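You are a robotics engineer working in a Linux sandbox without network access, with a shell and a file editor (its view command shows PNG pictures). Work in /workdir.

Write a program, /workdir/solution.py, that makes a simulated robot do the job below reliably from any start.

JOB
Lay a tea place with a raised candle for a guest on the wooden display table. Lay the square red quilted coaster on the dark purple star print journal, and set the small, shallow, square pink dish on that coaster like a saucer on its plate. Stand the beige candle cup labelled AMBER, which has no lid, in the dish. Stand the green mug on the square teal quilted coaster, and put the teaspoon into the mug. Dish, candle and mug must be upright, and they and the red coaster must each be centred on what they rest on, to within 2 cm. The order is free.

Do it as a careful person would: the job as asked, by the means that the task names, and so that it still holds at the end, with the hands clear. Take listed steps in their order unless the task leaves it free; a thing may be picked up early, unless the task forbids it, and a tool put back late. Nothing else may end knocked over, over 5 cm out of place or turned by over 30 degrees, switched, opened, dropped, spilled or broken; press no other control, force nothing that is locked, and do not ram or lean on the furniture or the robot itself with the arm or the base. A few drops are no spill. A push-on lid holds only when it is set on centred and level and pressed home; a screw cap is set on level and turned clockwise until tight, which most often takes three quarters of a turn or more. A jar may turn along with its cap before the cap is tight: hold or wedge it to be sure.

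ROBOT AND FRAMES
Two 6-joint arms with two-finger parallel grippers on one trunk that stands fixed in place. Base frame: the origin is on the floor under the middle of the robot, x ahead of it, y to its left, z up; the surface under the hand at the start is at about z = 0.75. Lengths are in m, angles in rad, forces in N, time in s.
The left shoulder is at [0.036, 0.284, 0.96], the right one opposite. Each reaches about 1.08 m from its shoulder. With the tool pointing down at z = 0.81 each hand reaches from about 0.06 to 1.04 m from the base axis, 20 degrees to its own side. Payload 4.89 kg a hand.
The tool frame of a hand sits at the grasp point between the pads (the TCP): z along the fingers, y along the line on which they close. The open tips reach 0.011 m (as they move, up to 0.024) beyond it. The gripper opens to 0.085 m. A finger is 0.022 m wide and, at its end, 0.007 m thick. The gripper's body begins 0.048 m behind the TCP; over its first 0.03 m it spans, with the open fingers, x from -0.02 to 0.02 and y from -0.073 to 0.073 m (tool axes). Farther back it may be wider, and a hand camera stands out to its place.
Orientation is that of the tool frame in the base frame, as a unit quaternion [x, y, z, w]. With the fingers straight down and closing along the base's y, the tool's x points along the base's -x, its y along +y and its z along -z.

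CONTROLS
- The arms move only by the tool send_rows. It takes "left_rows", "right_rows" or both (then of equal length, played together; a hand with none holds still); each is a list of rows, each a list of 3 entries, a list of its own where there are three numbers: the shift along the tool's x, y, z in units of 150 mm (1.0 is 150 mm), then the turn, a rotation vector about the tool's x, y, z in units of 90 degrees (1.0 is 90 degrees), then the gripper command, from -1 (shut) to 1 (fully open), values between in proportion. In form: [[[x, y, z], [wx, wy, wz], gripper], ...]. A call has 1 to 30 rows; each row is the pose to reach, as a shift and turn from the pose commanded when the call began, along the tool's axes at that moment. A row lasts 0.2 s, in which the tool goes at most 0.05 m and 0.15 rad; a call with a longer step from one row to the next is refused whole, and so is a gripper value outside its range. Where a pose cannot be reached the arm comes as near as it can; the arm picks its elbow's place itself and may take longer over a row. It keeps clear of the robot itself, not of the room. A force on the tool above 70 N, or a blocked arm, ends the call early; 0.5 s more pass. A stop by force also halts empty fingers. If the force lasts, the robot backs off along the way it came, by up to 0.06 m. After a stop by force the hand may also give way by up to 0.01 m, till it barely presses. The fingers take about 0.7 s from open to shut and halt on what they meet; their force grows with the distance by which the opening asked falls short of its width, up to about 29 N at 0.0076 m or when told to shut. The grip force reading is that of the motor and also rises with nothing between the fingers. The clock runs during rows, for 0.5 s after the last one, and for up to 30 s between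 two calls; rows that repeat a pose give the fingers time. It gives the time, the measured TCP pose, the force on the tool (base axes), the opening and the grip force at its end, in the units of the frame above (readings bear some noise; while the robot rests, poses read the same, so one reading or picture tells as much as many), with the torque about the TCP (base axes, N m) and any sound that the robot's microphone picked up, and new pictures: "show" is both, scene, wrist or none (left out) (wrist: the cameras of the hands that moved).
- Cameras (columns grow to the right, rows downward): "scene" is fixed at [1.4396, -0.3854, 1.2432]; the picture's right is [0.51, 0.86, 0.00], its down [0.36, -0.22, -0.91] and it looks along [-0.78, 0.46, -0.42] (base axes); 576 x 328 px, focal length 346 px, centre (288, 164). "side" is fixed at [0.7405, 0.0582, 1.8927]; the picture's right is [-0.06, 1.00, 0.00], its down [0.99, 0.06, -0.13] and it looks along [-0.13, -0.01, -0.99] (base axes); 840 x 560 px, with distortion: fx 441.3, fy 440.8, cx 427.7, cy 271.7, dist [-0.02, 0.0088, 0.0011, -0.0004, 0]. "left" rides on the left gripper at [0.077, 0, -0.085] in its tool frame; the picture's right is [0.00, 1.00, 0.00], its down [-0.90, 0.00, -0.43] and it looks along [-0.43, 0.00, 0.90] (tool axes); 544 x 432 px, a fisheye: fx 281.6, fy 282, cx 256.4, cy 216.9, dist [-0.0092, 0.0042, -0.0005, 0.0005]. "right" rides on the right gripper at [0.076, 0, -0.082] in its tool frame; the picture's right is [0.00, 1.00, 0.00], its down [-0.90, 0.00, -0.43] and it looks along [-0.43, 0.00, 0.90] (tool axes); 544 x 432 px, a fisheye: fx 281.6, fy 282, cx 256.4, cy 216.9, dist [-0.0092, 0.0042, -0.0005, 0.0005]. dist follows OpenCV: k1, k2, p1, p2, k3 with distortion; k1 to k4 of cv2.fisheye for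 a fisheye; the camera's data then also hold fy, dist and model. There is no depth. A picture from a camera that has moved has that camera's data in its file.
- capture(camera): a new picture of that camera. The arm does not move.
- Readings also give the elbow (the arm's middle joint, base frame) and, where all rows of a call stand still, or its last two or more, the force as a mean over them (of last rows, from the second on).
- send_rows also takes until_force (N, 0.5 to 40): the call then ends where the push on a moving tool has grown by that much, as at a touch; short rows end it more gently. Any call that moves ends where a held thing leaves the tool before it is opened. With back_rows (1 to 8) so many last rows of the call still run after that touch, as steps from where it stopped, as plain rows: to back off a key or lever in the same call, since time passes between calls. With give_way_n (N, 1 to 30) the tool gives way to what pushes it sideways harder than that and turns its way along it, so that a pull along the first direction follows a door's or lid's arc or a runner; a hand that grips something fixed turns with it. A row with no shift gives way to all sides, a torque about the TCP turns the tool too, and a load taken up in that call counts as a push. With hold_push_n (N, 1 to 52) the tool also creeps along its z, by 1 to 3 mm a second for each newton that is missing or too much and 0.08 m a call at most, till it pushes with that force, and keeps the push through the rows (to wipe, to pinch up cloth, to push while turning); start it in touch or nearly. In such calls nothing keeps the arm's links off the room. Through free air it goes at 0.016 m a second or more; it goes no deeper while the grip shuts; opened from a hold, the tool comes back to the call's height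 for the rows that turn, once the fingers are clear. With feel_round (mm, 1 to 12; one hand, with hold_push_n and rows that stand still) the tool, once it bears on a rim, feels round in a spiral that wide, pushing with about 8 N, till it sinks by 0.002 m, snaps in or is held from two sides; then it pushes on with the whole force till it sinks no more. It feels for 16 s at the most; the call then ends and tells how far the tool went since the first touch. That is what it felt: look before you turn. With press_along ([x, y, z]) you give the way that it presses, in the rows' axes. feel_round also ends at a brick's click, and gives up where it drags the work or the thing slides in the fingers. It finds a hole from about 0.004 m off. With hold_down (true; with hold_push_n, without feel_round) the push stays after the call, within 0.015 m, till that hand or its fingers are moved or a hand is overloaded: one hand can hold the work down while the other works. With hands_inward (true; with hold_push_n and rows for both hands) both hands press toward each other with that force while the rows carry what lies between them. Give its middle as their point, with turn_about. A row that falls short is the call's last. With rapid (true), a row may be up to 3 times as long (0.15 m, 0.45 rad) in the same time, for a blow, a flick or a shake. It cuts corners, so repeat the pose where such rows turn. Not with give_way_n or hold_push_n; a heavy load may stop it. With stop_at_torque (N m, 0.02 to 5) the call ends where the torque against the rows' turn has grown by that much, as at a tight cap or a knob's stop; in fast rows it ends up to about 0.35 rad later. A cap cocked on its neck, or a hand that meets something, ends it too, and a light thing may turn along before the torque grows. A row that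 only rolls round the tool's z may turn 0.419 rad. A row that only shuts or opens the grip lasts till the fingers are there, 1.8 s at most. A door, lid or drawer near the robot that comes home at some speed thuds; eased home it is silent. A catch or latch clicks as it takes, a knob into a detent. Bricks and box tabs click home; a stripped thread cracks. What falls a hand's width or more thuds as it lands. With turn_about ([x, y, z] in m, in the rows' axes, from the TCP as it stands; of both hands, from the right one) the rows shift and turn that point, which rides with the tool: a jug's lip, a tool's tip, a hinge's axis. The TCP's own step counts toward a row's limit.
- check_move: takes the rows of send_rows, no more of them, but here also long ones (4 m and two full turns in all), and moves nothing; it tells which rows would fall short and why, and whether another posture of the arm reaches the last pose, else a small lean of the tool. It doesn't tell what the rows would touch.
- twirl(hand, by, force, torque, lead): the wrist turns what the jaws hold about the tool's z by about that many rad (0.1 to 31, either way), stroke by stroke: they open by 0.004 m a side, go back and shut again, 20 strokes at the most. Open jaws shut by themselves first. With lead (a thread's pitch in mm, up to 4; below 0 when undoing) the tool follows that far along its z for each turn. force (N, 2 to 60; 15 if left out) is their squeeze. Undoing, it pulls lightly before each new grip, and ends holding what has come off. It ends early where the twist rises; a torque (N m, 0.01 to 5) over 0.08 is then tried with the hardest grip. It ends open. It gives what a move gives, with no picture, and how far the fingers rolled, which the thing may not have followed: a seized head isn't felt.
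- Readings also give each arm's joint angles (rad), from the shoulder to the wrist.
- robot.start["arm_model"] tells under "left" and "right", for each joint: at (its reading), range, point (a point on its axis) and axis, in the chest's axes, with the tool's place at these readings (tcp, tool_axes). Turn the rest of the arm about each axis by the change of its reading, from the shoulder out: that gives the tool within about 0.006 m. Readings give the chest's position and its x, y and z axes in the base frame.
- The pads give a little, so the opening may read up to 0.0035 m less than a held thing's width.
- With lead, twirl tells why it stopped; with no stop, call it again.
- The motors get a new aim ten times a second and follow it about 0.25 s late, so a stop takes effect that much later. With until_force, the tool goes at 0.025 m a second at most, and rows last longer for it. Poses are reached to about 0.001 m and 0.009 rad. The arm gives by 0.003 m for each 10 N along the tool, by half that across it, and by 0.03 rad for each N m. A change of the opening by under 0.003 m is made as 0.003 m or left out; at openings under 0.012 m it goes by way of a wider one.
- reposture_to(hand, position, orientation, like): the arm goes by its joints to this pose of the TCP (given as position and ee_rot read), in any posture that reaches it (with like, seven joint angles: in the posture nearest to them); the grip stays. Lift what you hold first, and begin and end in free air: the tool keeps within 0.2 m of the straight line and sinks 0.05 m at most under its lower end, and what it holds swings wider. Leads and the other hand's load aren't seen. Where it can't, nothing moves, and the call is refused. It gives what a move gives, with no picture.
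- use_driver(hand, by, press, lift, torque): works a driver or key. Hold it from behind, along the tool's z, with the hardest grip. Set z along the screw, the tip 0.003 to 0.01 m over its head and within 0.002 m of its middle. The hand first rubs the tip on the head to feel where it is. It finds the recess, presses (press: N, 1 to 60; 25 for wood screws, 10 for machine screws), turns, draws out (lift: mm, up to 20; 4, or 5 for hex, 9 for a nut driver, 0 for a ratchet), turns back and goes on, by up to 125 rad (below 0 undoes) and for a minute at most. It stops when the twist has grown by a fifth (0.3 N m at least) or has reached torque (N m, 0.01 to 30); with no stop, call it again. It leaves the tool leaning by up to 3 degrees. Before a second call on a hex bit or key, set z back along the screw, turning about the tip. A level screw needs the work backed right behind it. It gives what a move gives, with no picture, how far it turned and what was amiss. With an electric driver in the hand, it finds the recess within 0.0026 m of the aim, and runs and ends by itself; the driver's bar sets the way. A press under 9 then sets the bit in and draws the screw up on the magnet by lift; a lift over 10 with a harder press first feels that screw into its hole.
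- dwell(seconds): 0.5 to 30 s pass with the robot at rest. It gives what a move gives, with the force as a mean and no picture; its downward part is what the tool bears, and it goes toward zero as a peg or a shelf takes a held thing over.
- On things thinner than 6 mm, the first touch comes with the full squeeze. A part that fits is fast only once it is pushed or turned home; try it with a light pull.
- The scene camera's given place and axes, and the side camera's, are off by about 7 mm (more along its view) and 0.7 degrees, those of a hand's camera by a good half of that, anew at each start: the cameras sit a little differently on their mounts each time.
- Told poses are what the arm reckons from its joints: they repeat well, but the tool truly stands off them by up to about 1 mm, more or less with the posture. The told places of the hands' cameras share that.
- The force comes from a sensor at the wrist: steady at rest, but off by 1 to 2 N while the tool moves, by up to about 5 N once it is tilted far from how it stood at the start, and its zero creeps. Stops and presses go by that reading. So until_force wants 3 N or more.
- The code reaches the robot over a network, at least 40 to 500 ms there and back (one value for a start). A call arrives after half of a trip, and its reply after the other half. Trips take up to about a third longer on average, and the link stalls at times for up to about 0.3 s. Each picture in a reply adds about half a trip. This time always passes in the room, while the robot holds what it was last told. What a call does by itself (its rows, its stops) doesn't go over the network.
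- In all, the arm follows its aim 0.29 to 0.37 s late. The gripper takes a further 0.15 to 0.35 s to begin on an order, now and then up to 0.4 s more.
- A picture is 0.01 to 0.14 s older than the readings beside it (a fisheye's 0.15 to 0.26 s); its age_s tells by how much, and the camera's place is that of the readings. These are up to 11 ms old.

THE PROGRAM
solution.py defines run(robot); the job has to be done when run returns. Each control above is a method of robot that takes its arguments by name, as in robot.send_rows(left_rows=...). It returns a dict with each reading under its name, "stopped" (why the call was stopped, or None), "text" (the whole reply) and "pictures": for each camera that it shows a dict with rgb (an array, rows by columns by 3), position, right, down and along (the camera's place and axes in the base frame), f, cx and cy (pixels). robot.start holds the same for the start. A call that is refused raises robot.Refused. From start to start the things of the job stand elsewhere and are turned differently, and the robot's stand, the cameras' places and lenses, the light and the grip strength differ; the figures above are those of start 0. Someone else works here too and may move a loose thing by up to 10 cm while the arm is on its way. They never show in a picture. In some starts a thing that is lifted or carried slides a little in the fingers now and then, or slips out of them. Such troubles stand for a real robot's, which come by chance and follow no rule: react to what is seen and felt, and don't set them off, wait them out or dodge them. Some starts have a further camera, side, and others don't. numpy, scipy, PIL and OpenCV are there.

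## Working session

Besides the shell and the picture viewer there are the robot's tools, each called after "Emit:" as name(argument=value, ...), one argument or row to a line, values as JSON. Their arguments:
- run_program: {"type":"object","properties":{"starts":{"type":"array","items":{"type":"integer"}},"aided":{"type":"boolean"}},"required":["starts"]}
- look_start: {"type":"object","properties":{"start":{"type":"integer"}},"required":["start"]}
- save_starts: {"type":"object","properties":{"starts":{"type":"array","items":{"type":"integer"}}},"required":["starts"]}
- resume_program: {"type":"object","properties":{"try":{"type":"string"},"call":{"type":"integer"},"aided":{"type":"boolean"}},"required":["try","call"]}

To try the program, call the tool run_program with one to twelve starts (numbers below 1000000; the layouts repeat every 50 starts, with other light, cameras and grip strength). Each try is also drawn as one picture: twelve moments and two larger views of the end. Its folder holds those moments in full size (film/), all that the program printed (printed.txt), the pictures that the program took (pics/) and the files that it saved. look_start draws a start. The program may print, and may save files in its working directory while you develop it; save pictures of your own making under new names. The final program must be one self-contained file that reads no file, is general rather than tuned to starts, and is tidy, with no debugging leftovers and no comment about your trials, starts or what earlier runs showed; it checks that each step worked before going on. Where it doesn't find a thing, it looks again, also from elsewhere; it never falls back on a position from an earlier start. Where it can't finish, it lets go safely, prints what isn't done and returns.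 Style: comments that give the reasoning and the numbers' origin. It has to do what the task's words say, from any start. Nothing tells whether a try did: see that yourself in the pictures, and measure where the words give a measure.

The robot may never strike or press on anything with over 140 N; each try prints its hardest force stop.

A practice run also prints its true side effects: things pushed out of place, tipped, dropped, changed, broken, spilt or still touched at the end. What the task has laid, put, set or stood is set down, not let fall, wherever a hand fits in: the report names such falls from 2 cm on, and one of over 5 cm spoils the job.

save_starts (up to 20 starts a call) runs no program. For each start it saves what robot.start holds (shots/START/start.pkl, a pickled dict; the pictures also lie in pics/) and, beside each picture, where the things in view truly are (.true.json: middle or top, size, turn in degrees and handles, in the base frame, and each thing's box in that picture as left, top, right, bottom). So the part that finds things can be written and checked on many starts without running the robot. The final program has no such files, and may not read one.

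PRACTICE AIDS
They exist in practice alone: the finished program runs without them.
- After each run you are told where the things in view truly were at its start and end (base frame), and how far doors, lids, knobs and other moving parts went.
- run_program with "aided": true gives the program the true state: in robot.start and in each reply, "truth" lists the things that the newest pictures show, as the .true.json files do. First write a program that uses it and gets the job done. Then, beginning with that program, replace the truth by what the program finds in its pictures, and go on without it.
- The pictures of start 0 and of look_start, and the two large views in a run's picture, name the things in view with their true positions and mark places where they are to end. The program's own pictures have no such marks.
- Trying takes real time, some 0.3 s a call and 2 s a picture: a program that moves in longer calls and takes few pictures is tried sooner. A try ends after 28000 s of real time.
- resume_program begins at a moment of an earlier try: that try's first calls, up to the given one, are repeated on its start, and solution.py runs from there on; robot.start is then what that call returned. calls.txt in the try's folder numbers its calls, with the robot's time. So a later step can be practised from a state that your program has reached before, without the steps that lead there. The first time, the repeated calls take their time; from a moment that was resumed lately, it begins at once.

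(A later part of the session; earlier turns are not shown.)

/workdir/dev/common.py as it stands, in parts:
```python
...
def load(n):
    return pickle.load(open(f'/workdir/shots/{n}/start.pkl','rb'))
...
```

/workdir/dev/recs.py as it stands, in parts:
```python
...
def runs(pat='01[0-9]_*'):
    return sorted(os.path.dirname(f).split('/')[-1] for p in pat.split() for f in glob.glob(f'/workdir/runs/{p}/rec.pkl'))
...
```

```bash
cd /workdir; cat src/g_job.py
```

```text
# ---------------------------------------------------------------- keeping track of the things

class Watcher(Rig):
    """The robot with its eyes open: it finds the things and notices when one has been moved."""

    # Where the survey looks from near by, as (hand, x, y, toward which side in degrees): the middle
    # of the table from four sides, which pins down the cameras' mounts, its sides and its far half.
    STATIONS = (("left", 0.53, 0.08, -90), ("left", 0.52, 0.3, 90), ("left", 0.5, 0.12, 130), ("left", 0.86, 0.04, -25),
                ("right", 0.53, 0.02, 100), ("right", 0.52, -0.28, -90), ("right", 0.5, 0.0, -60), ("right", 0.9, 0.06, 20))
    ASIDE = pose((0, -STEREO_STEP / 2, 0))

    def __init__(self, robot):
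        super().__init__(robot)
        self.things = self.world.things
        self.unsure = {}  # for each thing that wants a closer look, the frames in which it may be

    def note(self, name, frame, views):
        self.things[name] = facing_handle(frame, views) if name == "mug" else frame

    def stereo(self, hands):
        """For each hand a pair of views, from where it is and from a step beside that."""
        first = [self.view(hand) for hand in hands]
        self.move({hand: self.tool(hand) @ pose((0, STEREO_STEP, 0)) for hand in hands}, settle=3)
        return [(view, self.view(view.hand)) for view in first]

    def face(self, hand, target, azimuth, distance=0.3):
        """Bring a hand to where it sees the target from about that side. Returns whether it got there."""
        tool = self.viewpoint(hand, target, math.radians(azimuth), distance)
        if tool is not None:
            with suppress(Trouble):
                self.move({hand: self.route(hand, tool @ self.ASIDE)}, settle=3)
                return True
        return False

    def survey(self):
        """Calibrate the cameras, find the things and map what else stands on the table."""
        pairs = []
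        # Nothing may be known of the table yet, so the first looks are from the height at which
        # the hands start: one straight down and one ahead, at what is tall.
        for place, azimuth, tilt in (((0.45, 0.28, 1.1), 0, 0), ((0.5, 0.3, 1.19), -10, 55)):
            self.move({hand: pose(np.multiply(place, (1, side, 1)), tool_axes(*np.radians([side * azimuth, tilt]))) @ self.ASIDE
                       for hand, side in zip(HANDS, (1, -1))}, settle=3)
            pairs += self.stereo(HANDS)
        self.world.map_clutter(clutter_points(pairs))
        self.move(PARK)
        for hand, x, y, azimuth in self.STATIONS:
            self.park([OTHER[hand]])
            # A survey that is repeated looks from somewhat elsewhere.
            stray = self.random.uniform(-1, 1, 3) * (0.05, 0.05, 30) * bool(self.things)
            if self.face(hand, np.array([x + stray[0], y + stray[1], TABLE_Z]), azimuth + stray[2], 0.34):
                pairs += self.stereo([hand])
        views = [view for pair in pairs for view in pair]
        calibrate(views, self.mounts)
        for name in ("mug", "candle", "dish", "journal", "teal", "red", "spoon"):  # tall ones hide low ones
            self.locate(name, views[::2])
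        self.world.map_clutter(clutter_points(pairs))

    def locate(self, name, views):
        """Look for a thing all over the table."""
        fits = search(name, views, self.things)
        if name in self.things:
            fits.append(refind(name, self.things[name], views, self.things))
        fits = sorted((found for found in fits if found.match > 0.25), key=lambda found: -found.match)
        if fits and fits[0].match > SURE_MATCH and fits[0].blur < 0.001:
            self.note(name, fits[0].frame, views)
        else:
            self.unsure[name] = [found.frame for found in fits[:3]]

    def inspect(self, name):
        """Look for a thing from near by and from several sides, wherever it may be."""
        best, best_views = Fit(None, FAIR_MATCH, 0.0), None
        for frame in self.unsure.pop(name):
            near, far = HANDS if frame[1, 3] > 0 else HANDS[::-1]
            inward, views = -1 if near == "left" else 1, []
            for hand, azimuth in ((near, 60), (near, -40), (far, -60), (near, 150)):
                if best.match > SURE_MATCH:
                    break
                self.park([OTHER[hand]])
                if self.face(hand, frame[:3, 3] + SHAPES[name].height / 2 * UP, inward * azimuth):
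                    views.append(self.view(hand))
                    found = refind(name, frame, views, self.things) if len(views) > 1 else best
                    if found.match > best.match and found.blur < 0.003:
                        best, best_views = found, list(views)
        if best_views:
            self.note(name, best.frame, best_views)
            self.watch(best_views, name)
            self.world.map_clutter(self.world.cloud)
        else:
            self.things.pop(name, None)

    def watch(self, views, skip=None):
        """Check the things against new pictures. Returns their fits, and the names of those that moved."""
        fits, moved = {}, []
        for name in [name for name in SHAPES if name in self.things and name != skip]:
            found = fits[name] = refind(name, self.things[name], views, self.things)
            if found.match > SURE_MATCH and moved_by(name, found.frame, self.things[name]) > 0.005 + 3 * found.blur:
                self.note(name, found.frame, views)
                self.unsure[name] = [found.frame]
                moved.append(name)
        return fits, moved

    def follow(self, name, hands):
        """Look at a thing with these hands. Returns whether it, and all else, is where it was taken to be."""
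        fits, moved = self.watch([self.view(hand) for hand in hands])
        if name and name not in moved and fits[name].blur < 0.004:
            if fits[name].match < FAIR_MATCH:
                self.unsure[name] = [self.things[name]]
                return False
            self.things[name] = fits[name].frame
        return not moved


# ---------------------------------------------------------------- handling them

# The clamp's force is far above the 2 N by which the readings waver, and the coaster is stiff.
CLAMP = dict(hold_push_n=16, hands_inward=True)


class Handler(Watcher):
    """The steps of moving a thing. Each one acts, checks, and raises Trouble if the check fails."""

    def rise(self, hands, by, speed):
        self.move({hand: shifted(self.tool(hand), by * UP) for hand in hands}, speed=speed)

    def lower(self, tools, beyond=0.0):
        """Go down gently to these poses, or beyond. Returns how far above them a touch came, or None."""
        touched = self.play({hand: shifted(tool, -beyond * UP) for hand, tool in tools.items()}, speed=0.01, until_force=4)
        return np.mean([self.tool(hand)[2, 3] - tool[2, 3] for hand, tool in tools.items()]) if touched else None

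    def approach(self, plan):
        """Bring the hands over the thing, and see that all still stands as it did in the plan."""
        self.park()
        self.grip({hand: plan.opening for hand in plan.holds})
        for hand, tool in plan.tools(self.things[plan.name], HOVER).items():
            path = self.route(hand, tool)
            # Before the fingers come down to the height of the mug, they look what is below.
            high = max(np.flatnonzero(path[:, 2, 3] > TABLE_Z + 0.135), default=0) + 1
            self.move({hand: path[:high]})
            if high < len(path):
                if not self.follow(None, [hand]):
                    raise Trouble("something has been moved")
                self.move({hand: path[high:]})
        if not self.follow(plan.name, plan.holds):
            raise Trouble("something has been moved")

    def pick(self, plan):
        """Take a thing with one hand."""
        frame, (hand,) = self.things[plan.name], plan.holds
        tool = plan.tools(frame)[hand]
        tips = tool[2, 3] - finger_drop(plan.opening, math.acos(min(1.0, -tool[2, 2])))
        above = frame[2, 3] + SHAPES[plan.name].height + 0.008 - tips
        self.move({hand: shifted(tool, above * UP)}, speed=0.1)
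        # The spoon's handle is so low that the table is felt first.
        touch = self.lower({hand: tool}, beyond=0.005 if plan.name == "spoon" else 0.0)
        if touch is not None:
            if touch > 0.003:
                raise Trouble("a finger met something on its way down")
            self.rise([hand], 0.0015, 0.02)
        self.grip({hand: 0.0})
        self.check_width(plan)
        plan.holds[hand] = inverse(frame) @ self.tool(hand)

    def clamp(self, plan):
        """Take the red coaster between both hands."""
        frame = self.things["red"]

        def spread(by, lift):
            return {hand: tool @ pose((by, 0, 0)) for hand, tool in plan.tools(frame, lift).items()}

        play = float(np.clip(plan.gap / 2, 0.004, 0.007))
        self.move(spread(play, 0.024), speed=0.1)
        touch = self.lower(spread(play, -0.001), beyond=0.004)
        if touch is None and frame[2, 3] > TABLE_Z + 0.01:
            touch = 0.0  # it overhangs the journal, and the fingers are in the air
        if touch is None or touch > 0.003:
            raise Trouble("the fingers did not come down beside it")
        self.move(spread(play, touch), speed=0.02, settle=1)
        self.move(spread(0.0005, touch), speed=0.02)
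        self.play({hand: self.tool(hand) for hand in HANDS}, settle=10, **CLAMP)
        self.check_width(plan)
        plan.holds = {hand: shifted(hold, touch * UP) for hand, hold in plan.holds.items()}
        self.things["red"] = self.held_frame(plan)

    def width(self, plan):
        if len(plan.holds) == 2:
            return apart(self.tool("left"), self.tool("right"))
        return self.opening(*plan.holds)

    def check_width(self, plan):
        if not -min(0.005, 0.7 * plan.width) < self.width(plan) - plan.width < 0.005:
            raise Trouble("it is not in the fingers")

    def held_frame(self, plan):
        frames = [self.tool(hand) @ inverse(hold) for hand, hold in plan.holds.items()]
        if len(frames) == 1:
            return frames[0]
        middle = (self.tool("left") + self.tool("right"))[:3, 3] / 2
        height = middle[2] - plan.holds["left"][2, 3]
        return pose((*middle[:2], height), yaw_turn(yaw_of(frames[0] + frames[1])))

    def check_seat(self, plan, view):
        """See whether a thing has slid in the fingers, and if so take note of how it sits now."""
        expected, fits = self.held_frame(plan), []
        for slide in np.arange(0, 0.03, 0.004):
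            fits.append(fit(plan.name, shifted(expected, -slide * UP), [view], self.things, 0.003, in_hand=True))
            if fits[0].match > SURE_MATCH and moved_by(plan.name, fits[0].frame, expected) < 0.003:
                return False
        found = max(fits, key=lambda f: f.match)
        if found.match > FAIR_MATCH and moved_by(plan.name, found.frame, expected) < 0.003:
            return False
        hold = inverse(found.frame) @ view.tool
        bite = SHAPES[plan.name].height - hold[2, 3] + finger_drop(plan.width, math.acos(min(1.0, -hold[2, 2])))
        if found.match < FAIR_MATCH or bite < 0.009:
            raise Trouble("it has slid too far in the fingers")
        plan.holds[view.hand], self.things[plan.name] = hold, found.frame
        return True

    def shift(self, plan, frames, speed):
        """Move the held thing through these frames."""
        try:
            if len(plan.holds) == 2:
                self.bear(plan, frames)
            else:
                self.move(plan.tools(frames), speed=speed)
        finally:
            self.things[plan.name] = self.held_frame(plan)
        self.check_width(plan)

    def bear(self, plan, frames):
        """Move the clamped coaster, slowly, since the pressing hands follow it only so fast.

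        The rows are counted along level axes at the coaster's middle, not along the hands' own,
        which yield to the clamp; and they take out most of any difference in the hands' heights.
        """
        now = self.held_frame(plan)
        frames = np.concatenate([now[None], np.reshape(frames, (-1, 4, 4))])
        paths = {}
        for hand, hold in plan.holds.items():
            sag = now[2, 3] + hold[2, 3] - self.tool(hand)[2, 3]
            paths[hand] = shifted(frames @ pose(axes=hold[:3, :3]), np.linspace(0, 0.7 * sag, len(frames))[:, None] * UP)
        origins = {hand: path[0] for hand, path in paths.items()}
        middle = (now[:3, 3] - self.tool("right")[:3, 3]) @ origins["right"][:3, :3]
        stopped = self.send(rows_along(paths, 0.025, 1), origins, turn_about=middle.tolist(), **CLAMP)
        if stopped:
            raise Trouble(stopped.split(";")[0])

    def review(self, plan, arrived):
        """Look at the load and at what is around it. Returns whether its way must be planned anew."""
        views, support = [self.view(hand) for hand in plan.holds], plan.support
        slid = SHAPES[plan.name].vessel and self.check_seat(plan, views[0])
        fits, moved = self.watch(views, plan.name)
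        if arrived and support and support not in moved:
            idle = OTHER[views[0].hand]
            if fits[support].match < FAIR_MATCH and idle not in plan.holds:
                if self.face(idle, self.things[support][:3, 3], -60 if idle == "left" else 60, 0.36):
                    fits, moved = self.watch(views + [self.view(idle)], plan.name)
                self.park([idle])
            found = fits[support]
            if found.match < 0.3 and found.blur < 0.004:
                self.unsure[support] = [self.things[support]]
                raise Trouble(f"the {SHAPES[support].label} is not where it was")
            if found.match > SURE_MATCH and found.blur < 0.002 and support not in moved:
                plan.goal = found.frame @ inverse(self.things[support]) @ plan.goal
                self.things[support] = found.frame
        if moved and support:
            redirect(self.world, plan, goals_for(plan.name, self.things))
        return slid or bool(moved)

    def carry(self, plan, watchful=True):
        """Carry the held thing to just above its goal, stage by stage."""
        for _ in range(8):
            frames, count = carry_route(self.world, plan, self.random), 1
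            if frames is None:
                raise Trouble("there is no clear way for it")
            while True:
                self.shift(plan, frames[:count], 0.04 if count == 1 else 0.1)
                frames = frames[count:]
                if watchful and self.review(plan, not len(frames)):
                    break
                if not len(frames):
                    return
                count = next_stage(self.world, plan.name, frames)
        raise Trouble("its way kept changing")

    def set_down(self, plan):
        """Lower the held thing until it rests on its goal."""
        if len(plan.holds) == 2:  # the clamp cannot stop at a touch, but it has felt the table's height
            self.shift(plan, levelled(plan.goal, self.held_frame(plan)[2, 3]), 0.025)
            self.shift(plan, shifted(plan.goal, 0.001 * UP), 0.025)
            return
        # The candle has 2 mm of play in the dish; if it lands on the rim, it tries toward each corner.
        corners = 0.0026 * heading(yaw_of(self.things["dish"]) + np.pi / 4 + np.pi / 2 * np.array([0, 2, 1, 3])) \
            if plan.support == "dish" else ()
        for offset in (np.zeros(3), *corners):
            goal = shifted(plan.goal, offset)
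            self.shift(plan, shifted(goal, (self.held_frame(plan)[2, 3] - goal[2, 3]) * UP), 0.05)
            # The spoon turns in the fingers before its touch can be felt, so it goes by height alone.
            touch = self.lower(plan.tools(goal), beyond=0.0 if plan.name == "spoon" else 0.008)
            self.things[plan.name] = self.held_frame(plan)
            self.check_width(plan)
            if plan.name == "spoon" and (touch is None or touch < 0.025):
                return
            if touch is not None and touch > 0.005 and plan.name != "spoon":
                self.check_seat(plan, self.view(*plan.holds))
            if touch is not None and self.things[plan.name][2, 3] - goal[2, 3] < 0.009:
                return
            self.rise(plan.holds, 0.008, 0.03)
        raise Trouble("it did not come to rest where it should")

    def put_aside(self, plan):
        """Get rid of the load safely: on the nearest bare spot, or else right where it is."""
        with suppress(Trouble):
            self.check_width(plan)
            self.things[plan.name] = self.held_frame(plan)
            plan.goal = settled(plan.name, self.things[plan.name], self.things)
            with suppress(Trouble):
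                redirect(self.world, plan, free_places(self.world, plan.name))
                self.carry(plan, watchful=False)
            self.check_width(plan)
            here = self.held_frame(plan)
            ground = settled(plan.name, here, self.things)[2, 3]
            down = shifted(here, (ground - apply(here, SHAPES[plan.name].skin())[:, 2].min()) * UP)
            if len(plan.holds) == 2:
                self.shift(plan, down, 0.025)
            else:
                self.lower(plan.tools(down), beyond=0.004)
                self.things[plan.name] = self.held_frame(plan)

    def let_go(self, plan):
        if len(plan.holds) == 2:  # the arms are bent by the clamp, so it takes a few steps to undo
            for _ in range(4):
                self.play({hand: self.tool(hand) @ pose((0.004, 0, 0)) for hand in HANDS}, speed=0.02)
                if abs(self.width(plan) - plan.width) > 0.008:
                    break
        else:
            self.grip({hand: plan.opening for hand in plan.holds})
        self.rise(plan.holds, HOVER, 0.08)
        self.follow(plan.name, plan.holds)

    def transfer(self, plan):
        """Move a thing as planned. Whatever happens, the hands end empty and above it."""
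        self.approach(plan)
        try:
            if plan.name == "red":
                self.clamp(plan)
            else:
                self.pick(plan)
            try:
                self.carry(plan)
                self.set_down(plan)
            except Trouble:
                self.put_aside(plan)
                raise
        except Trouble:
            self.unsure[plan.name] = [self.things[plan.name]]
            raise
        finally:
            self.let_go(plan)

    def slide(self, plan):
        """Draw the red coaster along the table under two fingertips."""
        self.approach(plan)
        start = self.things["red"]
        try:
            self.move(plan.tools(start, 0.024), speed=0.1)
            touch = self.lower(plan.tools(start), beyond=0.004)
            if touch is None or touch > SHAPES["journal"].height:  # it may lie askew on the journal
                raise Trouble("the fingers did not come down on it")
            self.play({hand: self.tool(hand) for hand in plan.holds}, settle=4, hold_push_n=5)
            self.play(plan.tools(between(start, plan.goal, np.linspace(0.25, 1, 4)), touch), speed=0.025, hold_push_n=5)
            self.things["red"] = plan.goal
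        finally:
            self.let_go(plan)


# ---------------------------------------------------------------- the job

class Job(Handler):
    """Does whatever the latest pictures show to be left, until nothing is or nothing helps."""

    TRIES, SURVEYS = 12, 5  # for each thing, and in all

    def __init__(self, robot):
        super().__init__(robot)
        self.failures, self.surveys = dict.fromkeys(SUPPORT, 0), 0

    def placed(self, name):
        """Whether a thing is where the job wants it; the job's 2 cm are cut for errors of sight."""
        support = SUPPORT[name]
        if name not in self.things or support not in self.things or (support in SUPPORT and not self.placed(support)):
            return False
        frame, under = self.things[name], self.things[support]
        if name == "spoon":
            return leans(frame) and apart(frame, under) < SHAPES["mug"].corner
        if name == "mug":  # by its axis, and by its middle with the handle
            return max(apart(frame, under), apart(frame @ pose((0.0185, 0, 0)), under)) < 0.017
        return apart(frame, under) < (0.006 if name == "candle" else 0.012)

    def left(self):
        return [name for name in SUPPORT if not self.placed(name)]

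    def plan(self, name, goals):
        return plan_move(self.world, name, goals, self.random, min(0.001 + 0.002 * self.failures[name], 0.009))

    def make_room(self, name):
        """Move aside a thing that is not yet placed and stands close to this one or to its goal."""
        ends = (name, SUPPORT[name])
        for other in ("spoon", "candle", "mug", "dish"):
            if other in self.things and other not in ends and not self.placed(other) \
                    and min(apart(self.things[other], self.things[end]) for end in ends) < 0.19:
                plan = self.plan(other, free_places(self.world, other, ends))
                if plan is not None and apart(plan.goal, self.things[other]) > 0.03:
                    self.transfer(plan)
                    return

    def put(self, name):
        """Move one thing to where it belongs."""
        plan = self.plan(name, goals_for(name, self.things))
        if name == "red" and (plan is None or plan.gap < 0.01):
            slide = plan_slide(self.world)
            if slide is not None:
                self.slide(slide)
                plan = self.plan(name, goals_for(name, self.things))
        if plan is None:
            if self.failures[name]:
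                self.make_room(name)
            raise Trouble("there is no room to handle it")
        self.transfer(plan)
        if name in ("candle", "spoon"):  # these finish a stack, which is then looked at from all round
            self.unsure[name] = [self.things[name]]

    def look_around(self):
        """Survey the table and take a closer look at whatever is in doubt."""
        if self.surveys:
            self.park()
        self.surveys += 1
        self.survey()

    def step(self):
        """Do the next thing that there is to do. Returns whether to go on."""
        if self.unsure:
            self.inspect(min(self.unsure, key=list(SHAPES).index))
            return True
        if self.world.top is None and len(self.things) > 3:
            self.world.top = Delaunay([frame[:2, 3] for frame in self.things.values()], qhull_options="QJ")
        left = self.left()
        if not left:
            self.park()
            return not self.follow(None, HANDS)
        due = [name for name in left if SUPPORT[name] not in left and self.failures[name] < self.TRIES]
        ready = [name for name in due if name in self.things and SUPPORT[name] in self.things and self.world.top]
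        if not ready:
            if not due or self.surveys >= self.SURVEYS:
                return False
            self.look_around()
            return True
        name = min(ready, key=self.failures.get)
        try:
            self.put(name)
        except Trouble as trouble:
            print(f"{SHAPES[name].label}: {trouble}")
        if not self.placed(name):
            self.failures[name] += 1
            if self.failures[name] % 4 == 0 and self.surveys < self.SURVEYS:
                self.look_around()  # the map of what is in the way may be out of date
        return True

    def work(self):
        for _ in range(120):
            try:
                if not self.step():
                    break
            except Trouble as trouble:
                print(trouble)
        with suppress(Trouble):
            self.park()


def run(robot):
    job = Job(robot)
    job.work()
    for name in job.left():
        print(f"Not done: the {SHAPES[name].label} is not seen in its place on the {SHAPES[SUPPORT[name]].label}.")
    if not job.left():
        print("The tea place is laid.")
```

```bash
cd /workdir/dev; cat aided.py brief.py recs.py offl.py build.py ed.py common.py; ls ../runs
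```

```text
import sys,pickle,time,traceback,builtins
from common import true_frames,NAMES
import sol
from sol import *
PER={'red':90,'teal':90,'journal':180,'dish':90,'spoon':360,'mug':360,'candle':1e-6}
def mm(v): return '['+' '.join('%.1f'%x for x in np.atleast_1d(v)*1000)+']'
class Logged(Job):
    """Logs only; the truth (if any) is never used for control."""
    def __init__(s,robot):
        super().__init__(robot); s.rec=[]; s.T={}; s.f=open('log.txt','w'); s.tag='survey'; s.fresh=set()
        s.upd(robot.start); s.log('start')
    def upd(s,r):
        s.fresh={t['name'] for t in r.get('truth',[])}
        for t in r.get('truth',[]):
            if t['name'] in NAMES.values(): s.T[t['name']]=t
    def log(s,*a): builtins.print('%.0f'%s.reading['time'],*a,file=s.f,flush=True)
    def err(s,name,frame=None):
        frame=s.things.get(name) if frame is None else frame
        if frame is None: return name+' LOST'
        if NAMES[name] not in s.T: return name+' ?'
        t=true_frames(s.T)[name]; tilt=s.T[NAMES[name]].get('tilt',0)
        return '%s%s%s%s'%(name,mm((t-frame)[:3,3]),' yaw%.0f'%np.degrees(wrap(yaw_of(t)-yaw_of(frame),np.radians(PER[name]))) if name!='candle' else '',' tilt%d'%tilt if tilt>1 else '')
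    def view(s,h):
        links=s.balls(h)[len(hand_balls(OPEN)):][:Arm.LONG_LINK_BALLS]
        r=s.robot.capture(camera=h); s.upd(r)
        a=(h,r["pictures"][h],s.tool(h),s.opening(h),np.concatenate([links,s.balls(OTHER[h])]))
        s.rec.append(dict(tag=s.tag,time=s.reading['time'],args=a,truth=dict(s.T),seen=list(s.fresh),things=dict(s.things)))
        return View(*a,s.mounts)
    def send(s,rows,*a,**k):
        st=super().send(rows,*a,**k)
        if st and 'until_force' not in k or (st and 'left the tool' in st): s.log('STOP',st[:110])
        return st
    def survey(s):
        s.tag='survey'; super().survey(); s.log('SURVEY',*[s.err(n) for n in s.things],'unsure',list(s.unsure))
    def inspect(s,name):
        s.tag='inspect '+name; n=len(s.rec); super().inspect(name); s.log('INSPECT',s.err(name),'views',len(s.rec)-n)
    def watch(s,views,skip=None):
        old=dict(s.things); fits,moved=super().watch(views,skip); s.fits=fits
        for n in moved: s.log('MOVED',n,mm((s.things[n]-old[n])[:3,3]),'m%.2f'%fits[n].match,'now',s.err(n))
        if s.T:
            T=true_frames(s.T)
            for n in s.things:
                if n!=skip and n in T and NAMES[n] in s.fresh and apart(T[n],s.things[n])>0.008 and not leans(s.things[n]): s.log('STALE',s.err(n),'m%.2f b%.1f'%(fits[n].match,1000*fits[n].blur))
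        return fits,moved
    def follow(s,name,hands):
        s.tag='look %s'%name; ok=super().follow(name,hands)
        if name: s.log('follow',s.err(name),'m%.2f b%.1f'%(s.fits[name].match,1000*s.fits[name].blur),'' if ok else 'NOT OK')
        return ok
    def approach(s,p):
        h=list(p.holds)[0]; T=s.things[p.name]@p.holds[h]
        s.log('PLAN',p.name,'on',p.support,'%s g%.0f t%.0f%s w%.0f'%('+'.join(p.holds),p.gap*1000,np.degrees(np.arccos(min(1,-T[2,2]))),'f' if T[2,0]>0.01 else '',p.width*1000))
        super().approach(p)
    def lower(s,*a,**k):
        t=super().lower(*a,**k); s.log('lower',None if t is None else mm(t)); return t
    def check_width(s,p):
        try: super().check_width(p)
        except Trouble: s.log('WIDTH',mm(s.width(p))); raise
    def check_seat(s,p,view):
        e=s.held_frame(p); f=fit(p.name,e,[view],s.things,0.003,True); head='seat %s m%.2f d%.1f'%(s.err(p.name,e),f.match,1000*moved_by(p.name,f.frame,e))
        try: slid=super().check_seat(p,view)
        except Trouble: s.log(head,'BAD SEAT'); raise
        s.log(head,*(('SLID now',s.err(p.name)) if slid else ())); return slid
    def review(s,p,arrived):
        s.tag='held '+p.name; r=super().review(p,arrived)
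        if not SHAPES[p.name].vessel and NAMES[p.name] in s.T:
            t=s.T[NAMES[p.name]]; f=s.things[p.name]
            s.log('held',p.name,mm(np.array(t['centre'])-(f@[0,0,SHAPES[p.name].height/2,1])[:3]),'tilt',t.get('tilt',0),'%.0f'%np.degrees(np.arccos(min(1,f[2,2]))),'w'+mm(s.width(p)))
        if arrived and p.support: s.log('support',s.err(p.support),'m%.2f b%.1f'%(s.fits[p.support].match,1000*s.fits[p.support].blur))
        return r
    def put_aside(s,p): s.log('ASIDE'); super().put_aside(p)
    def make_room(s,n): s.log('MAKE ROOM'); super().make_room(n)
def run(robot):
    j=Logged(robot); sol.print=lambda *a:(j.log('TROUBLE',*a),builtins.print(*a))
    try:
        j.work(); j.log('END left',j.left(),'failures',j.failures); print('left',j.left(),'t',round(j.reading['time']))
    except Exception: traceback.print_exc(); j.log('CRASH',traceback.format_exc())
    finally: pickle.dump(dict(start=robot.start,rec=j.rec,mounts=j.mounts),open('rec.pkl','wb'))
import sys,glob,re
# brief.py RUN [start [t0 t1]]
def nums(l): return [abs(float(x)) for g in re.findall(r'\[([^\]]*)\]',l) for x in re.findall(r'-?\d+\.\d+',g)]
def m(l):
    x=re.search(r' m(\d\.\d+)',l); return float(x.group(1)) if x else 1
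for d in sorted(glob.glob(f'/workdir/runs/{int(sys.argv[1]):03d}_*'),key=lambda d:int(d.split('start')[1])):
    if len(sys.argv)>2 and d.split('start')[1] not in sys.argv[2].split(','): continue
    print('==',d.split('/')[-1]); out=[]
    for l in open(d+'/log.txt'):
        l=l.strip(); w=l.split()
        if not w or not w[0].isdigit(): out.append(l); continue
        if len(sys.argv)>3:
            if not float(sys.argv[3])<=float(w[0])<=float(sys.argv[4]): continue
        else:
            n=max(nums(l),default=0)
            if w[1]=='start': continue
            if w[1] in('follow','support') and n<2.6 and m(l)>0.6 and 'NOT' not in l: continue
            if w[1]=='seat' and n<2.6 and m(l)>0.6 and 'SLID' not in l and 'BAD' not in l: continue
            if w[1]=='held' and max(nums(l.split(' tilt')[0]))<5: continue
            if w[1]=='lower' and n<2.5 and 'None' not in l: continue
            if w[1]=='INSPECT' and 'LOST' not in l and (n<2.6 or 'spoon' in l and 'tilt6' in l) and 'views 2' in l: continue
            if w[1]=='SURVEY': l=' '.join([w[0],'SURVEY']+[x for x in re.findall(r'[a-z]+\[[^\]]*\](?: yaw-?\d+)?',l) if max(nums(x))>2.5 and not('spoon' in x and max(nums(x))>50)]+[l[l.index('unsure'):]])
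        out.append(l.replace(' 0.0]',']').replace(' -0.0]',']').replace(' yaw0','').replace(' yaw-0',''))
    print(' | '.join(out))
import pickle,glob,os,sys
from common import *
import sol
from sol import *
def runs(pat='01[0-9]_*'):
    return sorted(os.path.dirname(f).split('/')[-1] for p in pat.split() for f in glob.glob(f'/workdir/runs/{p}/rec.pkl'))
def load_rec(run):
    R=pickle.load(open(f'/workdir/runs/{run}/rec.pkl','rb'))
    for r in R['rec']:
        r['view']=View(*r['args'],R['mounts']); r['true']=true_frames(r['truth'])
    return R
from recs import *
import time
class Fake:
    class Refused(Exception): pass
    def __init__(s,start): s.start=start
def rig_of(run):
    cache=f'/workdir/dev/cache_{run}.pkl'
    if not os.path.exists(cache):
        R=load_rec(run); S=[r for r in R['rec'] if r['tag']=='survey']; V=[r['view'] for r in S]
        st={k:v for k,v in R['start'].items() if k!='pictures'}
        pickle.dump((st,clutter_points(list(zip(V[::2],V[1::2]))),S[-1]['true']),open(cache,'wb'))
    st,cloud,T=pickle.load(open(cache,'rb'))
    r=Rig(Fake(st)); r.reading=dict(st); r.world.things.update(T); r.world.map_clutter(cloud)
    for h in HANDS: place(r,h,PARK[h])
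    return r
def place(r,h,T): r.reading[h+'_position']=T[:3,3].copy(); r.reading[h+'_ee_rot']=Rotation.from_matrix(T[:3,:3]).as_quat()
def desc(w,p):
    if p is None: return 'NONE'
    h=list(p.holds)[0]; T=w.things[p.name]@p.holds[h]
    return '%s g%2.0f t%2.0f%s az%d w%2.0f'%(h[0] if len(p.holds)==1 else 'b',p.gap*1000,np.degrees(np.arccos(min(1,-T[2,2]))),'f' if T[2,0]>0.01 else ' ',np.degrees(np.arctan2(T[1,2],T[0,2])),(p.width or p.opening)*1000)
import glob
src=''.join(open(f).read() for f in sorted(glob.glob('/workdir/src/*.py')))
open('/workdir/dev/sol.py','w').write(src)
def sub(p,*pairs):
    p='/workdir/src/'+p; s=open(p).read()
    for a,b in pairs:
        assert s.count(a)==1,(p,a,s.count(a)); s=s.replace(a,b)
    open(p,'w').write(s)
import pickle, json, glob, os, numpy as np, cv2
def load(n):
    return pickle.load(open(f'/workdir/shots/{n}/start.pkl','rb'))
def truth(n):
    out={}
    for f in sorted(glob.glob(f'/workdir/shots/{n}/pics/*.true.json')):
        for t in json.load(open(f))['things']:
            out.setdefault(t['name'],t)
    return out
def montage(ims, cols, path):
    h=max(i.shape[0] for i in ims); w=max(i.shape[1] for i in ims)
    rows=(len(ims)+cols-1)//cols
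    M=np.zeros((rows*h,cols*w,3),np.uint8)
    for k,i in enumerate(ims):
        if i.ndim==2: i=np.dstack([i]*3)
        r,c=divmod(k,cols); M[r*h:r*h+i.shape[0],c*w:c*w+i.shape[1]]=i
    cv2.imwrite(path,M[:,:,::-1])
def label(im,t,org=(5,20),s=0.7):
    im=np.ascontiguousarray(im).copy()
    cv2.putText(im,str(t),org,0,s,(0,0,0),4); cv2.putText(im,str(t),org,0,s,(255,255,0),1)
    return im
def pic(run,k):
    d=sorted(glob.glob(f'/workdir/runs/{run:03d}_*'))[0]
    f=sorted(glob.glob(f'{d}/pics/{k:03d}_*.png'))[0]
    p={a:(np.array(b) if isinstance(b,list) else b) for a,b in json.load(open(f[:-4]+'.json')).items()}
    p['rgb']=cv2.imread(f)[:,:,::-1].copy(); return p
def proj(p,X):
    d=(X-p['position'])@np.array([p['right'],p['down'],p['along']]).T
    r=np.hypot(d[...,0],d[...,1]); th=np.arctan2(r,d[...,2]); k=p['dist']; t2=th*th
    s=th*(1+t2*(k[0]+t2*(k[1]+t2*(k[2]+t2*k[3]))))/np.maximum(r,1e-9)
    return np.stack([p['f']*s*d[...,0]+p['cx'],p['fy']*s*d[...,1]+p['cy']],-1)
def plane(p,o,u,v,ur,vr,res,grid=0.01,gamma=1):
    a=np.arange(ur[0],ur[1],res); b=np.arange(vr[0],vr[1],res)
    X=np.array(o)+a[None,:,None]*np.array(u)+b[:,None,None]*np.array(v)
    q=proj(p,X).astype(np.float32)
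    im=cv2.remap(p['rgb'],q[...,0],q[...,1],cv2.INTER_CUBIC)
    im=(255*(im/255.)**gamma).astype(np.uint8)
    if grid:
      for i in range(int(np.ceil(ur[0]/grid)),int(ur[1]/grid)+1):
        for j in range(int(np.ceil(vr[0]/grid)),int(vr[1]/grid)+1):
            cv2.circle(im,(round((i*grid-ur[0])/res),round((j*grid-vr[0])/res)),2 if (i%5==0 and j%5==0) else 1,(255,0,0) if (i==0 or j==0) else (0,255,255),-1)
    return im
def survey(path):
    import sol
    s,out=pickle.load(open(path,'rb')); mounts={h:np.eye(4) for h in sol.HANDS}
    views=[sol.View(h,p,sol.pose(r[h+'_position'],sol.Rotation.from_quat(r[h+'_ee_rot']).as_matrix()),r[h+'_width'],mounts) for h,r,p in out]
    return s,views,mounts,out
NAMES={'red':'quilted blossom print coaster','journal':'cloth-bound star print journal','dish':'pin dish','candle':'scented candle','mug':'mug','teal':'quilted tiger print coaster','spoon':'teaspoon'}
def start_views(n):
    import sol
    s=load(n); mounts={h:np.eye(4) for h in sol.HANDS}
    return [sol.View(h,s['pictures'][h],sol.pose(s[h+'_position'],sol.Rotation.from_quat(s[h+'_ee_rot']).as_matrix()),s[h+'_width'],mounts) for h in sol.HANDS]
def true_frames(T):
    import sol
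    if isinstance(T,list): T={t['name']:t for t in T[::-1]}
    out={}
    for k,nm in NAMES.items():
        if nm not in T: continue
        t=T[nm]; f=sol.pose((*t['centre'][:2],t['foot_top_z'][0]),sol.yaw_turn(np.radians(t['yaw'])))
        if k=='mug': f=f@sol.pose((-0.0185,0,0))
        out[k]=f
    return out
003_start3
004_start14
005_start8
006_start0
006_start19
006_start27
006_start8
007_start27
007_start34
008_start1
008_start3
009_start3
010_start0
010_start12
010_start21
010_start27
010_start3
010_start36
011_start27
012_start27
013_start27
014_start0
014_start12
014_start21
014_start27
014_start3
014_start36
```

```bash
cd /workdir/dev; python3 build.py; python3 brief.py 14 0 | cut -c1-6000; python3 brief.py 14 36 | cut -c1-2500
```

```text
== 014_start0
78 SURVEY unsure ['candle', 'dish'] | 120 INSPECT dish[0.7 0.4] yaw-1 views 3 | 126 PLAN red on None left g22 t0 w70 | 147 lower None | 150 MOVED red [-43.1 -79.8] m0.90 now red[-0.4 0.2] yaw1 | 150 follow red[-0.4 0.2] yaw1 m0.90 b0.3 NOT OK | 150 TROUBLE red coaster: the fingers did not come down on it | 161 PLAN mug on teal right g29 t0 w78 | 181 lower None | 185 MOVED spoon [-2.4 0.3] m0.94 now spoon[2.5 0.3] yaw4 | 192 seat mug[0.8 1.7 -6.7] yaw-2 tilt2 m0.62 d3.5 SLID now mug[0.7 1.9 -2.4] yaw-2 tilt2 | 195 seat mug[-0.3 1.9 -5.7] yaw-2 tilt2 m0.66 d1.5 | 197 seat mug[0.3 2.8 -4.6] yaw-1 tilt2 m0.60 d1.9 | 199 seat mug[-0.3 2.5 -5.0] yaw-2 tilt2 m0.64 d1.8 | 199 MOVED journal [14.9 -0.7] m0.87 now journal[-14.7 1.0] | 199 STALE journal[-14.7 1.0] m0.87 b2.0 | 202 seat mug[-0.3 2.5 -5.0] yaw-2 tilt2 m0.66 d1.8 | 202 STALE journal[-14.7 1.0] m0.87 b2.0 | 204 seat mug[-0.4 2.1 -5.2] yaw-2 tilt2 m0.73 d1.3 | 204 STALE journal[-14.7 1.0] m0.87 b2.0 | 209 lower [2.5] | 213 STALE journal[-14.7 1.0] m0.88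 b1.7 | 242 PLAN spoon on mug right g31 t35f w8 | 265 WIDTH [0.0] | 269 TROUBLE teaspoon: it is not in the fingers | 277 PLAN red on None left g20 t0 w70 | 304 MOVED red [-1.2 0.1] m0.90 now red[-0.0 0.2] | 304 follow red[-0.0 0.2] m0.90 b0.3 NOT OK | 304 PLAN red on journal left+right g-1 t0 w162 | 329 lower [4.2] | 333 TROUBLE red coaster: the fingers did not come down beside it | 347 PLAN spoon on mug left g31 t35f w8 | 408 lower None | 412 MOVED spoon [4.3 -0.4 -2.5] m1.00 now spoon[-6.3 0.8 -61.0] tilt64 | 412 follow spoon[-6.3 0.8 -61.0] tilt64 m1.00 b1.0 NOT OK | 426 PLAN red on None left g20 t0 w70 | 453 MOVED red [-0.5 -0.2] m0.89 now red[-0.0 0.1] | 453 follow red[-0.0 0.1] m0.89 b0.4 NOT OK | 453 PLAN red on journal left+right g-0 t0 w162 | 552 INSPECT red LOST views 4 | 638 SURVEY unsure ['candle', 'dish', 'journal', 'spoon'] | 700 INSPECT journal[0.5 1.0] views 4 | 759 PLAN dish on red right g-4 t50 w80 | 781 lower None | 786 seat dish[0.0 -0.6] m0.32 d2.0 BAD SEAT | 786 ASIDE | 797 TROUBLE pink dish: it has slid too far in the fingers | 805 PLAN dish on red right g3 t44f w80 | 828 lower None | 857 TROUBLE candle: there is no room to handle it | 857 MAKE ROOM | 857 TROUBLE candle: there is no room to handle it | 857 MAKE ROOM | 857 TROUBLE candle: there is no room to handle it | 857 MAKE ROOM | 857 TROUBLE candle: there is no room to handle it | 948 SURVEY unsure ['candle', 'spoon'] | 1056 INSPECT spoon LOST views 8 | 1056 PLAN candle on dish left g-2 t55 w68 | 1080 lower None | 1087 seat candle[-1.7 -0.2 -2.6] m0.17 d1.2 BAD SEAT | 1087 ASIDE | 1100 TROUBLE candle: it has slid too far in the fingers | 1105 PLAN candle on dish left g-2 t55 w68 | 1128 lower None | 1136 seat candle[-0.8 0.4 0.2] m0.15 d1.2 BAD SEAT | 1136 ASIDE | 1149 TROUBLE candle: it has slid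 too far in the fingers | 1154 PLAN candle on dish left g1 t55 w68 | 1176 lower None | 1183 seat candle[-0.3 -0.9 0.3] m0.30 d1.9 BAD SEAT | 1183 ASIDE | 1192 lower [6.6] | 1196 MOVED candle [0.1 -1.8 -6.6] m0.75 now candle[-0.8 0.5] | 1196 follow candle[-0.8 0.5] m0.75 b0.2 NOT OK | 1196 TROUBLE candle: it has slid too far in the fingers | 1226 INSPECT candle[-1.2 0.8] views 4 | 1226 PLAN candle on dish left g2 t61f w68 | 1253 lower None | 1267 seat candle[1.0 0.3 -5.8] m0.56 d5.0 SLID now candle[1.0 0.6 3.6] | 1270 seat candle[0.6 0.9 3.5] m0.74 d0.5 | 1273 seat candle[1.2 1.6 3.5] m0.77 d4.6 SLID now candle[0.9 1.6 -1.0] | 1393 SURVEY unsure ['spoon'] | 1437 END left [] failures {'red': 2, 'mug': 0, 'dish': 1, 'candle': 7, 'spoon': 1}
== 014_start36
81 SURVEY unsure ['dish', 'spoon'] | 130 PLAN red on None left g17 t0 w70 | 154 MOVED red [-0.0 2.6] m0.88 now red[-0.0 1.1] | 154 follow red[-0.0 1.1] m0.88 b0.4 NOT OK | 154 PLAN red on journal left+right g15 t0 w162 | 176 lower None | 179 TROUBLE red coaster: the fingers did not come down beside it | 193 PLAN mug on teal right g28 t0 w78 | 212 lower None | 228 MOVED journal [8.1 1.4] m0.83 now journal[-7.8 -0.8] yaw2 | 228 support teal[-0.5 1.1] m0.50 b0.6 | 232 support teal[-0.5 1.1] m0.48 b0.6 | 256 PLAN spoon on mug left g27 t0 w8 | 331 lower None | 336 follow spoon[5.6 3.2 -64.4] yaw-2 tilt61 m0.00 binf | 346 PLAN red on None left g18 t0 w70 | 373 PLAN red on journal left+right g19 t0 w162 | 437 PLAN dish on red left g13 t15 w4 | 464 lower None | 499 PLAN candle on dish left g25 t30 w68 | 520 lower None | 538 seat candle[0.1 0.1 -0.3] m0.55 d0.9 | 565 END left [] failures {'red': 1, 'mug': 0, 'dish': 0, 'candle': 0, 'spoon': 0}
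```

```bash
cd /workdir/dev; cat t_held.py t_draw.py; python3 - <<'E'
from recs import *
for run in runs('014_*'):
    R=pickle.load(open(f'/workdir/runs/{run}/rec.pkl','rb'))
    from collections import Counter
    print(run,len(R['rec']),dict(Counter(r['tag'] for r in R['rec'])))
E
```

```text
from t_draw import *
ims=[]
for spec in sys.argv[1:]:
    run,name,what=spec.split(':'); R=load_rec(run); r=[r for r in R['rec'] if r['tag']=='held '+name][0]
    T=dict(r['true']); T[name]=r['things'][name]
    ims.append(draw(r['view'],what,T[what],T,0.002,380))
montage(ims,4,'../view/a.png')
from recs import *
def draw(v,name,f,T,reach=0.003,size=300):
    e=edge_offsets(v,SHAPES[name],f,solids(T,(name,)),reach)
    c=v.project(apply(f,SHAPES[name].skin())); mid=(c.max(0)+c.min(0))/2; k=size/((c.max(0)-c.min(0)).max()*1.3+10)
    M=np.array([[k,0,size/2-k*mid[0]],[0,k,size/2-k*mid[1]]]); im=cv2.warpAffine(np.uint8(v.rgb),M,(size,size),flags=cv2.INTER_CUBIC)
    if e is not None:
        P,A,o,s,px,tr=e
        for p,q,w in zip(v.project(P),v.project(P+A*o[:,None]),s):
            cv2.circle(im,tuple(np.int32(np.round(M@[*p,1]))),1,(0,255,255),-1)
            if w>0.4: cv2.circle(im,tuple(np.int32(np.round(M@[*q,1]))),1,(255,255,0),-1)
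    return im
if __name__=='__main__':
    ims=[]
    for run in sys.argv[1].split():
        R=load_rec(run)
        for name in sys.argv[2].split():
            S=[r for r in R['rec'] if NAMES[name] in r['seen'] and not r['tag'].startswith('held') and r['view'].at(r['true'][name][None,:3,3]+0.02*UP,r['view'].valid)[1][0]]
            S.sort(key=lambda r:np.linalg.norm(r['view'].frame[:3,3]-r['true'][name][:3,3]))
            for r in [S[int(k*len(S))] for k in (0,.15,.3,.5,.8)]: ims.append(draw(r['view'],name,r['true'][name],r['true']))
    montage(ims,5,'../view/a.png')
014_start0 249 {'survey': 94, 'inspect dish': 7, 'inspect candle': 16, 'look None': 13, 'look red': 14, 'inspect red': 8, 'look mug': 2, 'held mug': 9, 'inspect journal': 6, 'inspect spoon': 18, 'look spoon': 4, 'held spoon': 7, 'held red': 14, 'look dish': 4, 'held dish': 9, 'look candle': 8, 'held candle': 16}
014_start12 211 {'survey': 120, 'inspect candle': 8, 'look None': 4, 'look red': 4, 'held red': 14, 'look mug': 3, 'inspect mug': 5, 'look dish': 2, 'held dish': 10, 'held mug': 6, 'look spoon': 2, 'held spoon': 29, 'inspect teal': 2, 'inspect spoon': 2}
014_start21 173 {'survey': 96, 'look None': 20, 'inspect journal': 16, 'look mug': 2, 'held mug': 6, 'look spoon': 8, 'inspect spoon': 18, 'held spoon': 7}
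014_start27 244 {'survey': 96, 'inspect dish': 2, 'inspect candle': 50, 'look None': 4, 'look red': 4, 'held red': 18, 'look mug': 2, 'held mug': 8, 'look dish': 2, 'held dish': 8, 'look spoon': 2, 'held spoon': 7, 'inspect spoon': 8, 'look candle': 22, 'held candle': 11}
014_start3 270 {'survey': 120, 'inspect dish': 4, 'inspect candle': 12, 'look None': 8, 'look red': 12, 'inspect red': 6, 'look mug': 3, 'inspect mug': 2, 'held red': 14, 'held mug': 7, 'look spoon': 2, 'held spoon': 5, 'inspect spoon': 36, 'inspect journal': 4, 'look dish': 2, 'held dish': 11, 'look candle': 8, 'held candle': 14}
014_start36 113 {'survey': 24, 'inspect dish': 2, 'inspect spoon': 4, 'look None': 10, 'look red': 12, 'inspect red': 2, 'look mug': 2, 'held mug': 8, 'inspect journal': 2, 'look spoon': 2, 'held spoon': 10, 'held red': 12, 'look dish': 2, 'held dish': 10, 'look candle': 2, 'held candle': 7, 'inspect candle': 2}
```

```bash
cd /workdir/dev; python3 brief.py 14 3 | cut -c1-5000; python3 brief.py 14 27 | cut -c1-3500
```

```text
== 014_start3
92 SURVEY unsure ['candle', 'dish'] | 138 PLAN red on None left g18 t0 w70 | 170 MOVED red [0.1 -14.5] m0.89 now red[1.0 0.8] | 170 follow red[1.0 0.8] m0.89 b0.4 NOT OK | 170 PLAN red on journal left+right g2 t0 w162 | 198 lower [5.6] | 203 TROUBLE red coaster: the fingers did not come down beside it | 218 PLAN mug on teal left g29 t0 w78 | 234 MOVED mug [81.3 -49.2] m0.83 now mug[0.1 1.4] yaw-19 | 234 follow mug[0.1 1.4] yaw-19 m0.83 b0.4 NOT OK | 234 TROUBLE mug: something has been moved | 251 PLAN red on None left g18 t0 w70 | 284 MOVED red [1.7 -12.0] m0.90 now red[1.5 -0.2] | 284 follow red[1.5 -0.2] m0.90 b0.4 NOT OK | 284 PLAN red on journal left+right g5 t0 w162 | 347 support journal[2.1] m0.52 b0.5 | 399 INSPECT red LOST views 4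 | 399 PLAN mug on teal right g29 t0 w78 | 423 lower None | 438 seat mug[-0.4 -0.4 -8.9] tilt2 m0.65 d5.8 SLID now mug[-0.3 -0.2 -1.0] tilt2 | 457 PLAN spoon on mug right g28 t35f w8 | 501 STOP stopped in row 9 (right hand): the held thing left the tool; the commanded pose is now the measured one | 501 ASIDE | 501 WIDTH [0.0] | 506 follow spoon[-8.9 3.6 -163.4] yaw-33 tilt122 m0.00 binf | 506 TROUBLE teaspoon: stopped in row 9 (right hand): the held thing left the tool | 539 INSPECT spoon LOST views 4 | 639 SURVEY unsure ['candle', 'dish', 'journal', 'spoon'] | 791 INSPECT spoon LOST views 8 | 791 PLAN dish on red right g11 t15 w80 | 816 lower None | 838 MOVED journal [5.8 3.3] m0.61 now journal[-4.5 -2.3] yaw-3 | 843 MOVED journal [-6.6 -2.8] m0.89 now journal[2.1 0.5] | 875 PLAN candle on dish left g13 t40 w68 | 899 lower None | 905 seat candle[1.7 0.2 -0.6] m0.33 d3.0 BAD SEAT | 905 ASIDE | 919 TROUBLE candle: it has slid too far in the fingers | 924 PLAN candle on dish left g14 t40 w68 | 948 lower None | 956 seat candle[1.8 0.3 -0.3] m0.30 d1.3 BAD SEAT | 956 ASIDE | 972 TROUBLE candle: it has slid too far in the fingers | 977 PLAN candle on dish left g13 t40f w68 | 1004 lower None | 1009 STOP stopped in row 8 (left hand): the held thing left the tool; the commanded pose is now the measured one | 1009 ASIDE | 1009 WIDTH [56.7] | 1014 MOVED candle [26.2 -14.4 -40.5] m0.99 now candle[1.6 1.3] | 1014 follow candle[1.6 1.3] m0.99 b0.2 NOT OK | 1014 TROUBLE candle: stopped in row 8 (left hand): the held thing left the tool | 1026 PLAN candle on dish left g17 t48f w68 | 1052 lower None | 1058 seat candle[1.5 1.9 -0.5] m0.57 d4.0 SLID now candle[1.3 1.8 7.2] | 1061 seat candle[1.3 1.5 8.0] m0.64 d0.9 | 1065 seat candle[0.6 1.8 7.0] m0.65 d1.5 | 1068 seat candle[0.7 1.5 7.2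] m0.66 d1.5 | 1072 seat candle[0.4 0.9 7.0] m0.67 d1.2 | 1075 seat candle[0.7 1.9 7.6] m0.68 d1.8 | 1077 seat candle[0.3 1.7 8.3] m0.67 d1.8 | 1080 seat candle[-0.1 2.2 7.3] m0.75 d4.2 SLID now candle[-0.6 1.9 3.6] | 1083 seat candle[0.0 1.6 3.5] m0.75 d2.3 | 1086 seat candle[-0.7 0.6 3.7] m0.69 d0.5 | 1088 seat candle[-0.9 1.0 3.5] m0.71 d0.9 | 1099 support dish[1.7 -0.6] m0.55 b0.8 | 1106 lower [-3.5] | 1221 SURVEY journal[2.8 0.8] unsure ['spoon'] | 1316 INSPECT spoon LOST views 8 | 1419 SURVEY journal[2.8 0.1] unsure ['spoon'] | 1526 INSPECT spoon LOST views 8 | 1630 SURVEY unsure ['spoon'] | 1728 INSPECT spoon LOST views 8 | 1734 END left ['spoon'] failures {'red': 1, 'mug': 1, 'dish': 0, 'candle': 3, 'spoon': 1}
== 014_start27
98 SURVEY unsure ['candle', 'dish'] | 143 PLAN red on journal left+right g24 t0 w162 | 236 PLAN mug on teal right g29 t0 w78 | 265 lower None | 280 seat mug[-0.2 -0.3 -0.3] yaw-3 m0.60 d1.1 | 306 PLAN dish on red right g13 t30 w4 | 331 lower None | 368 PLAN candle on dish left g-5 t61 w68 | 388 STOP stopped in row 17 (left hand): the arm was blocked; the commanded pose is now the measured one | 388 TROUBLE candle: stopped in row 17 (left hand): the arm was blocked | 388 PLAN spoon on mug left g31 t35f w8 | 465 lower None | 470 follow spoon[-2.9 -0.2 -64.0] yaw3 tilt63 m0.00 binf | 480 PLAN candle on dish left g-5 t67 w68 | 508 lower None | 515 seat candle[0.5 -1.0 -0.4] m0.22 d2.2 BAD SEAT | 515 ASIDE | 530 TROUBLE candle: it has slid too far in the fingers | 565 INSPECT candle[-1.7 -2.1] views 4 | 565 PLAN candle on dish left g-5 t67 w68 | 592 lower None | 598 seat candle[0.4 0.2] m0.22 d2.3 BAD SEAT | 598 ASIDE | 612 TROUBLE candle: it has slid too far in the fingers | 646 INSPECT candle[-1.2 -1.4] views 4 | 646 PLAN candle on dish left g-6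 t61 w68 | 673 lower None | 678 seat candle[-0.2 -1.0 -0.2] m0.36 d1.9 BAD SEAT | 678 ASIDE | 692 TROUBLE candle: it has slid too far in the fingers | 805 SURVEY unsure ['candle', 'spoon'] | 911 INSPECT candle[-1.9 -1.8] views 8 | 958 INSPECT spoon LOST views 4 | 958 PLAN candle on dish left g0 t48 w68 | 983 lower None | 989 seat candle[0.3 0.3 -0.3] m0.21 d2.1 BAD SEAT | 989 ASIDE | 1004 TROUBLE candle: it has slid too far in the fingers | 1037 INSPECT candle[-1.3 -1.7] views 4 | 1037 PLAN candle on dish left g3 t48 w68 | 1066 lower None | 1074 seat candle[0.2 -1.6 -0.3] m0.22 d1.3 BAD SEAT | 1074 ASIDE | 1090 TROUBLE candle: it has slid too far in the fingers | 1123 INSPECT candle[-1.4 -1.6] views 4 | 1123 PLAN candle on dish left g3 t48 w68 | 1150 lower None | 1156 seat candle[0.3 0.2 0.2] m0.24 d1.4 BAD SEAT | 1156 ASIDE | 1170 TROUBLE candle: it has slid too far in the fingers | 1203 INSPECT candle[-1.5 -2.3] views 4 | 1203 PLAN candle on dish left g3 t48 w68 | 1233 lower None | 1239 seat candle[0.1 -0.9 0.7] m0.20 d1.9 BAD SEAT | 1239 ASIDE | 1254 TROUBLE candle: it has slid too far in the fingers | 1365 SURVEY unsure ['candle', 'spoon'] | 1465 INSPECT candle[-1.1 -1.3] views 8 | 1478 PLAN candle on dish left g25 t48 w68 | 1504 lower None | 1510 seat candle[-0.4 -0.7 -0.7] m0.24 d0.8 BAD SEAT | 1510 ASIDE | 1523 TROUBLE candle: it has slid too far in the fingers | 1556 INSPECT candle[-1.6 -1.9] views 4 | 1556 PLAN candle on dish left g21 t48 w68 | 1582 lower None | 1589 seat candle[0.3 -0.3 0.1] m0.18 d1.1 BAD SEAT | 1589 ASIDE | 1604 TROUBLE candle: it has slid too far in the fingers | 1636 INSPECT candle[-1.2 -1.8] views 4 | 1636 PLAN candle on dish left g25 t48 w68 | 1665 lower None | 1670 seat candle[1.0 -0.3 -0.5] m0.24 d1.5 BAD SEAT | 1670 ASIDE | 1683 TROUBLE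 candle: it has slid too far in the fingers | 1716 INSPECT candle[-1.2 -2.0] views 4 | 1716 PLAN candle on dish left g21 t55 w68 | 1745 lower None | 1752 seat candle[1.1 -0.4 -0.1] m0.25 d1.5 BAD SEAT | 1752 ASIDE | 1767 TROUBLE candle: it has slid too far in the fingers | 1876 SURVEY unsure ['candle', 'spoon'] | 1876 TROUBLE the right hand has no clear way | 1876 TROUBLE the right hand has no clear way | 1876 END left ['candle'] failures {'red': 0, 'mug': 0, 'dish': 0, 'candle': 12, 'spoon': 0}
```

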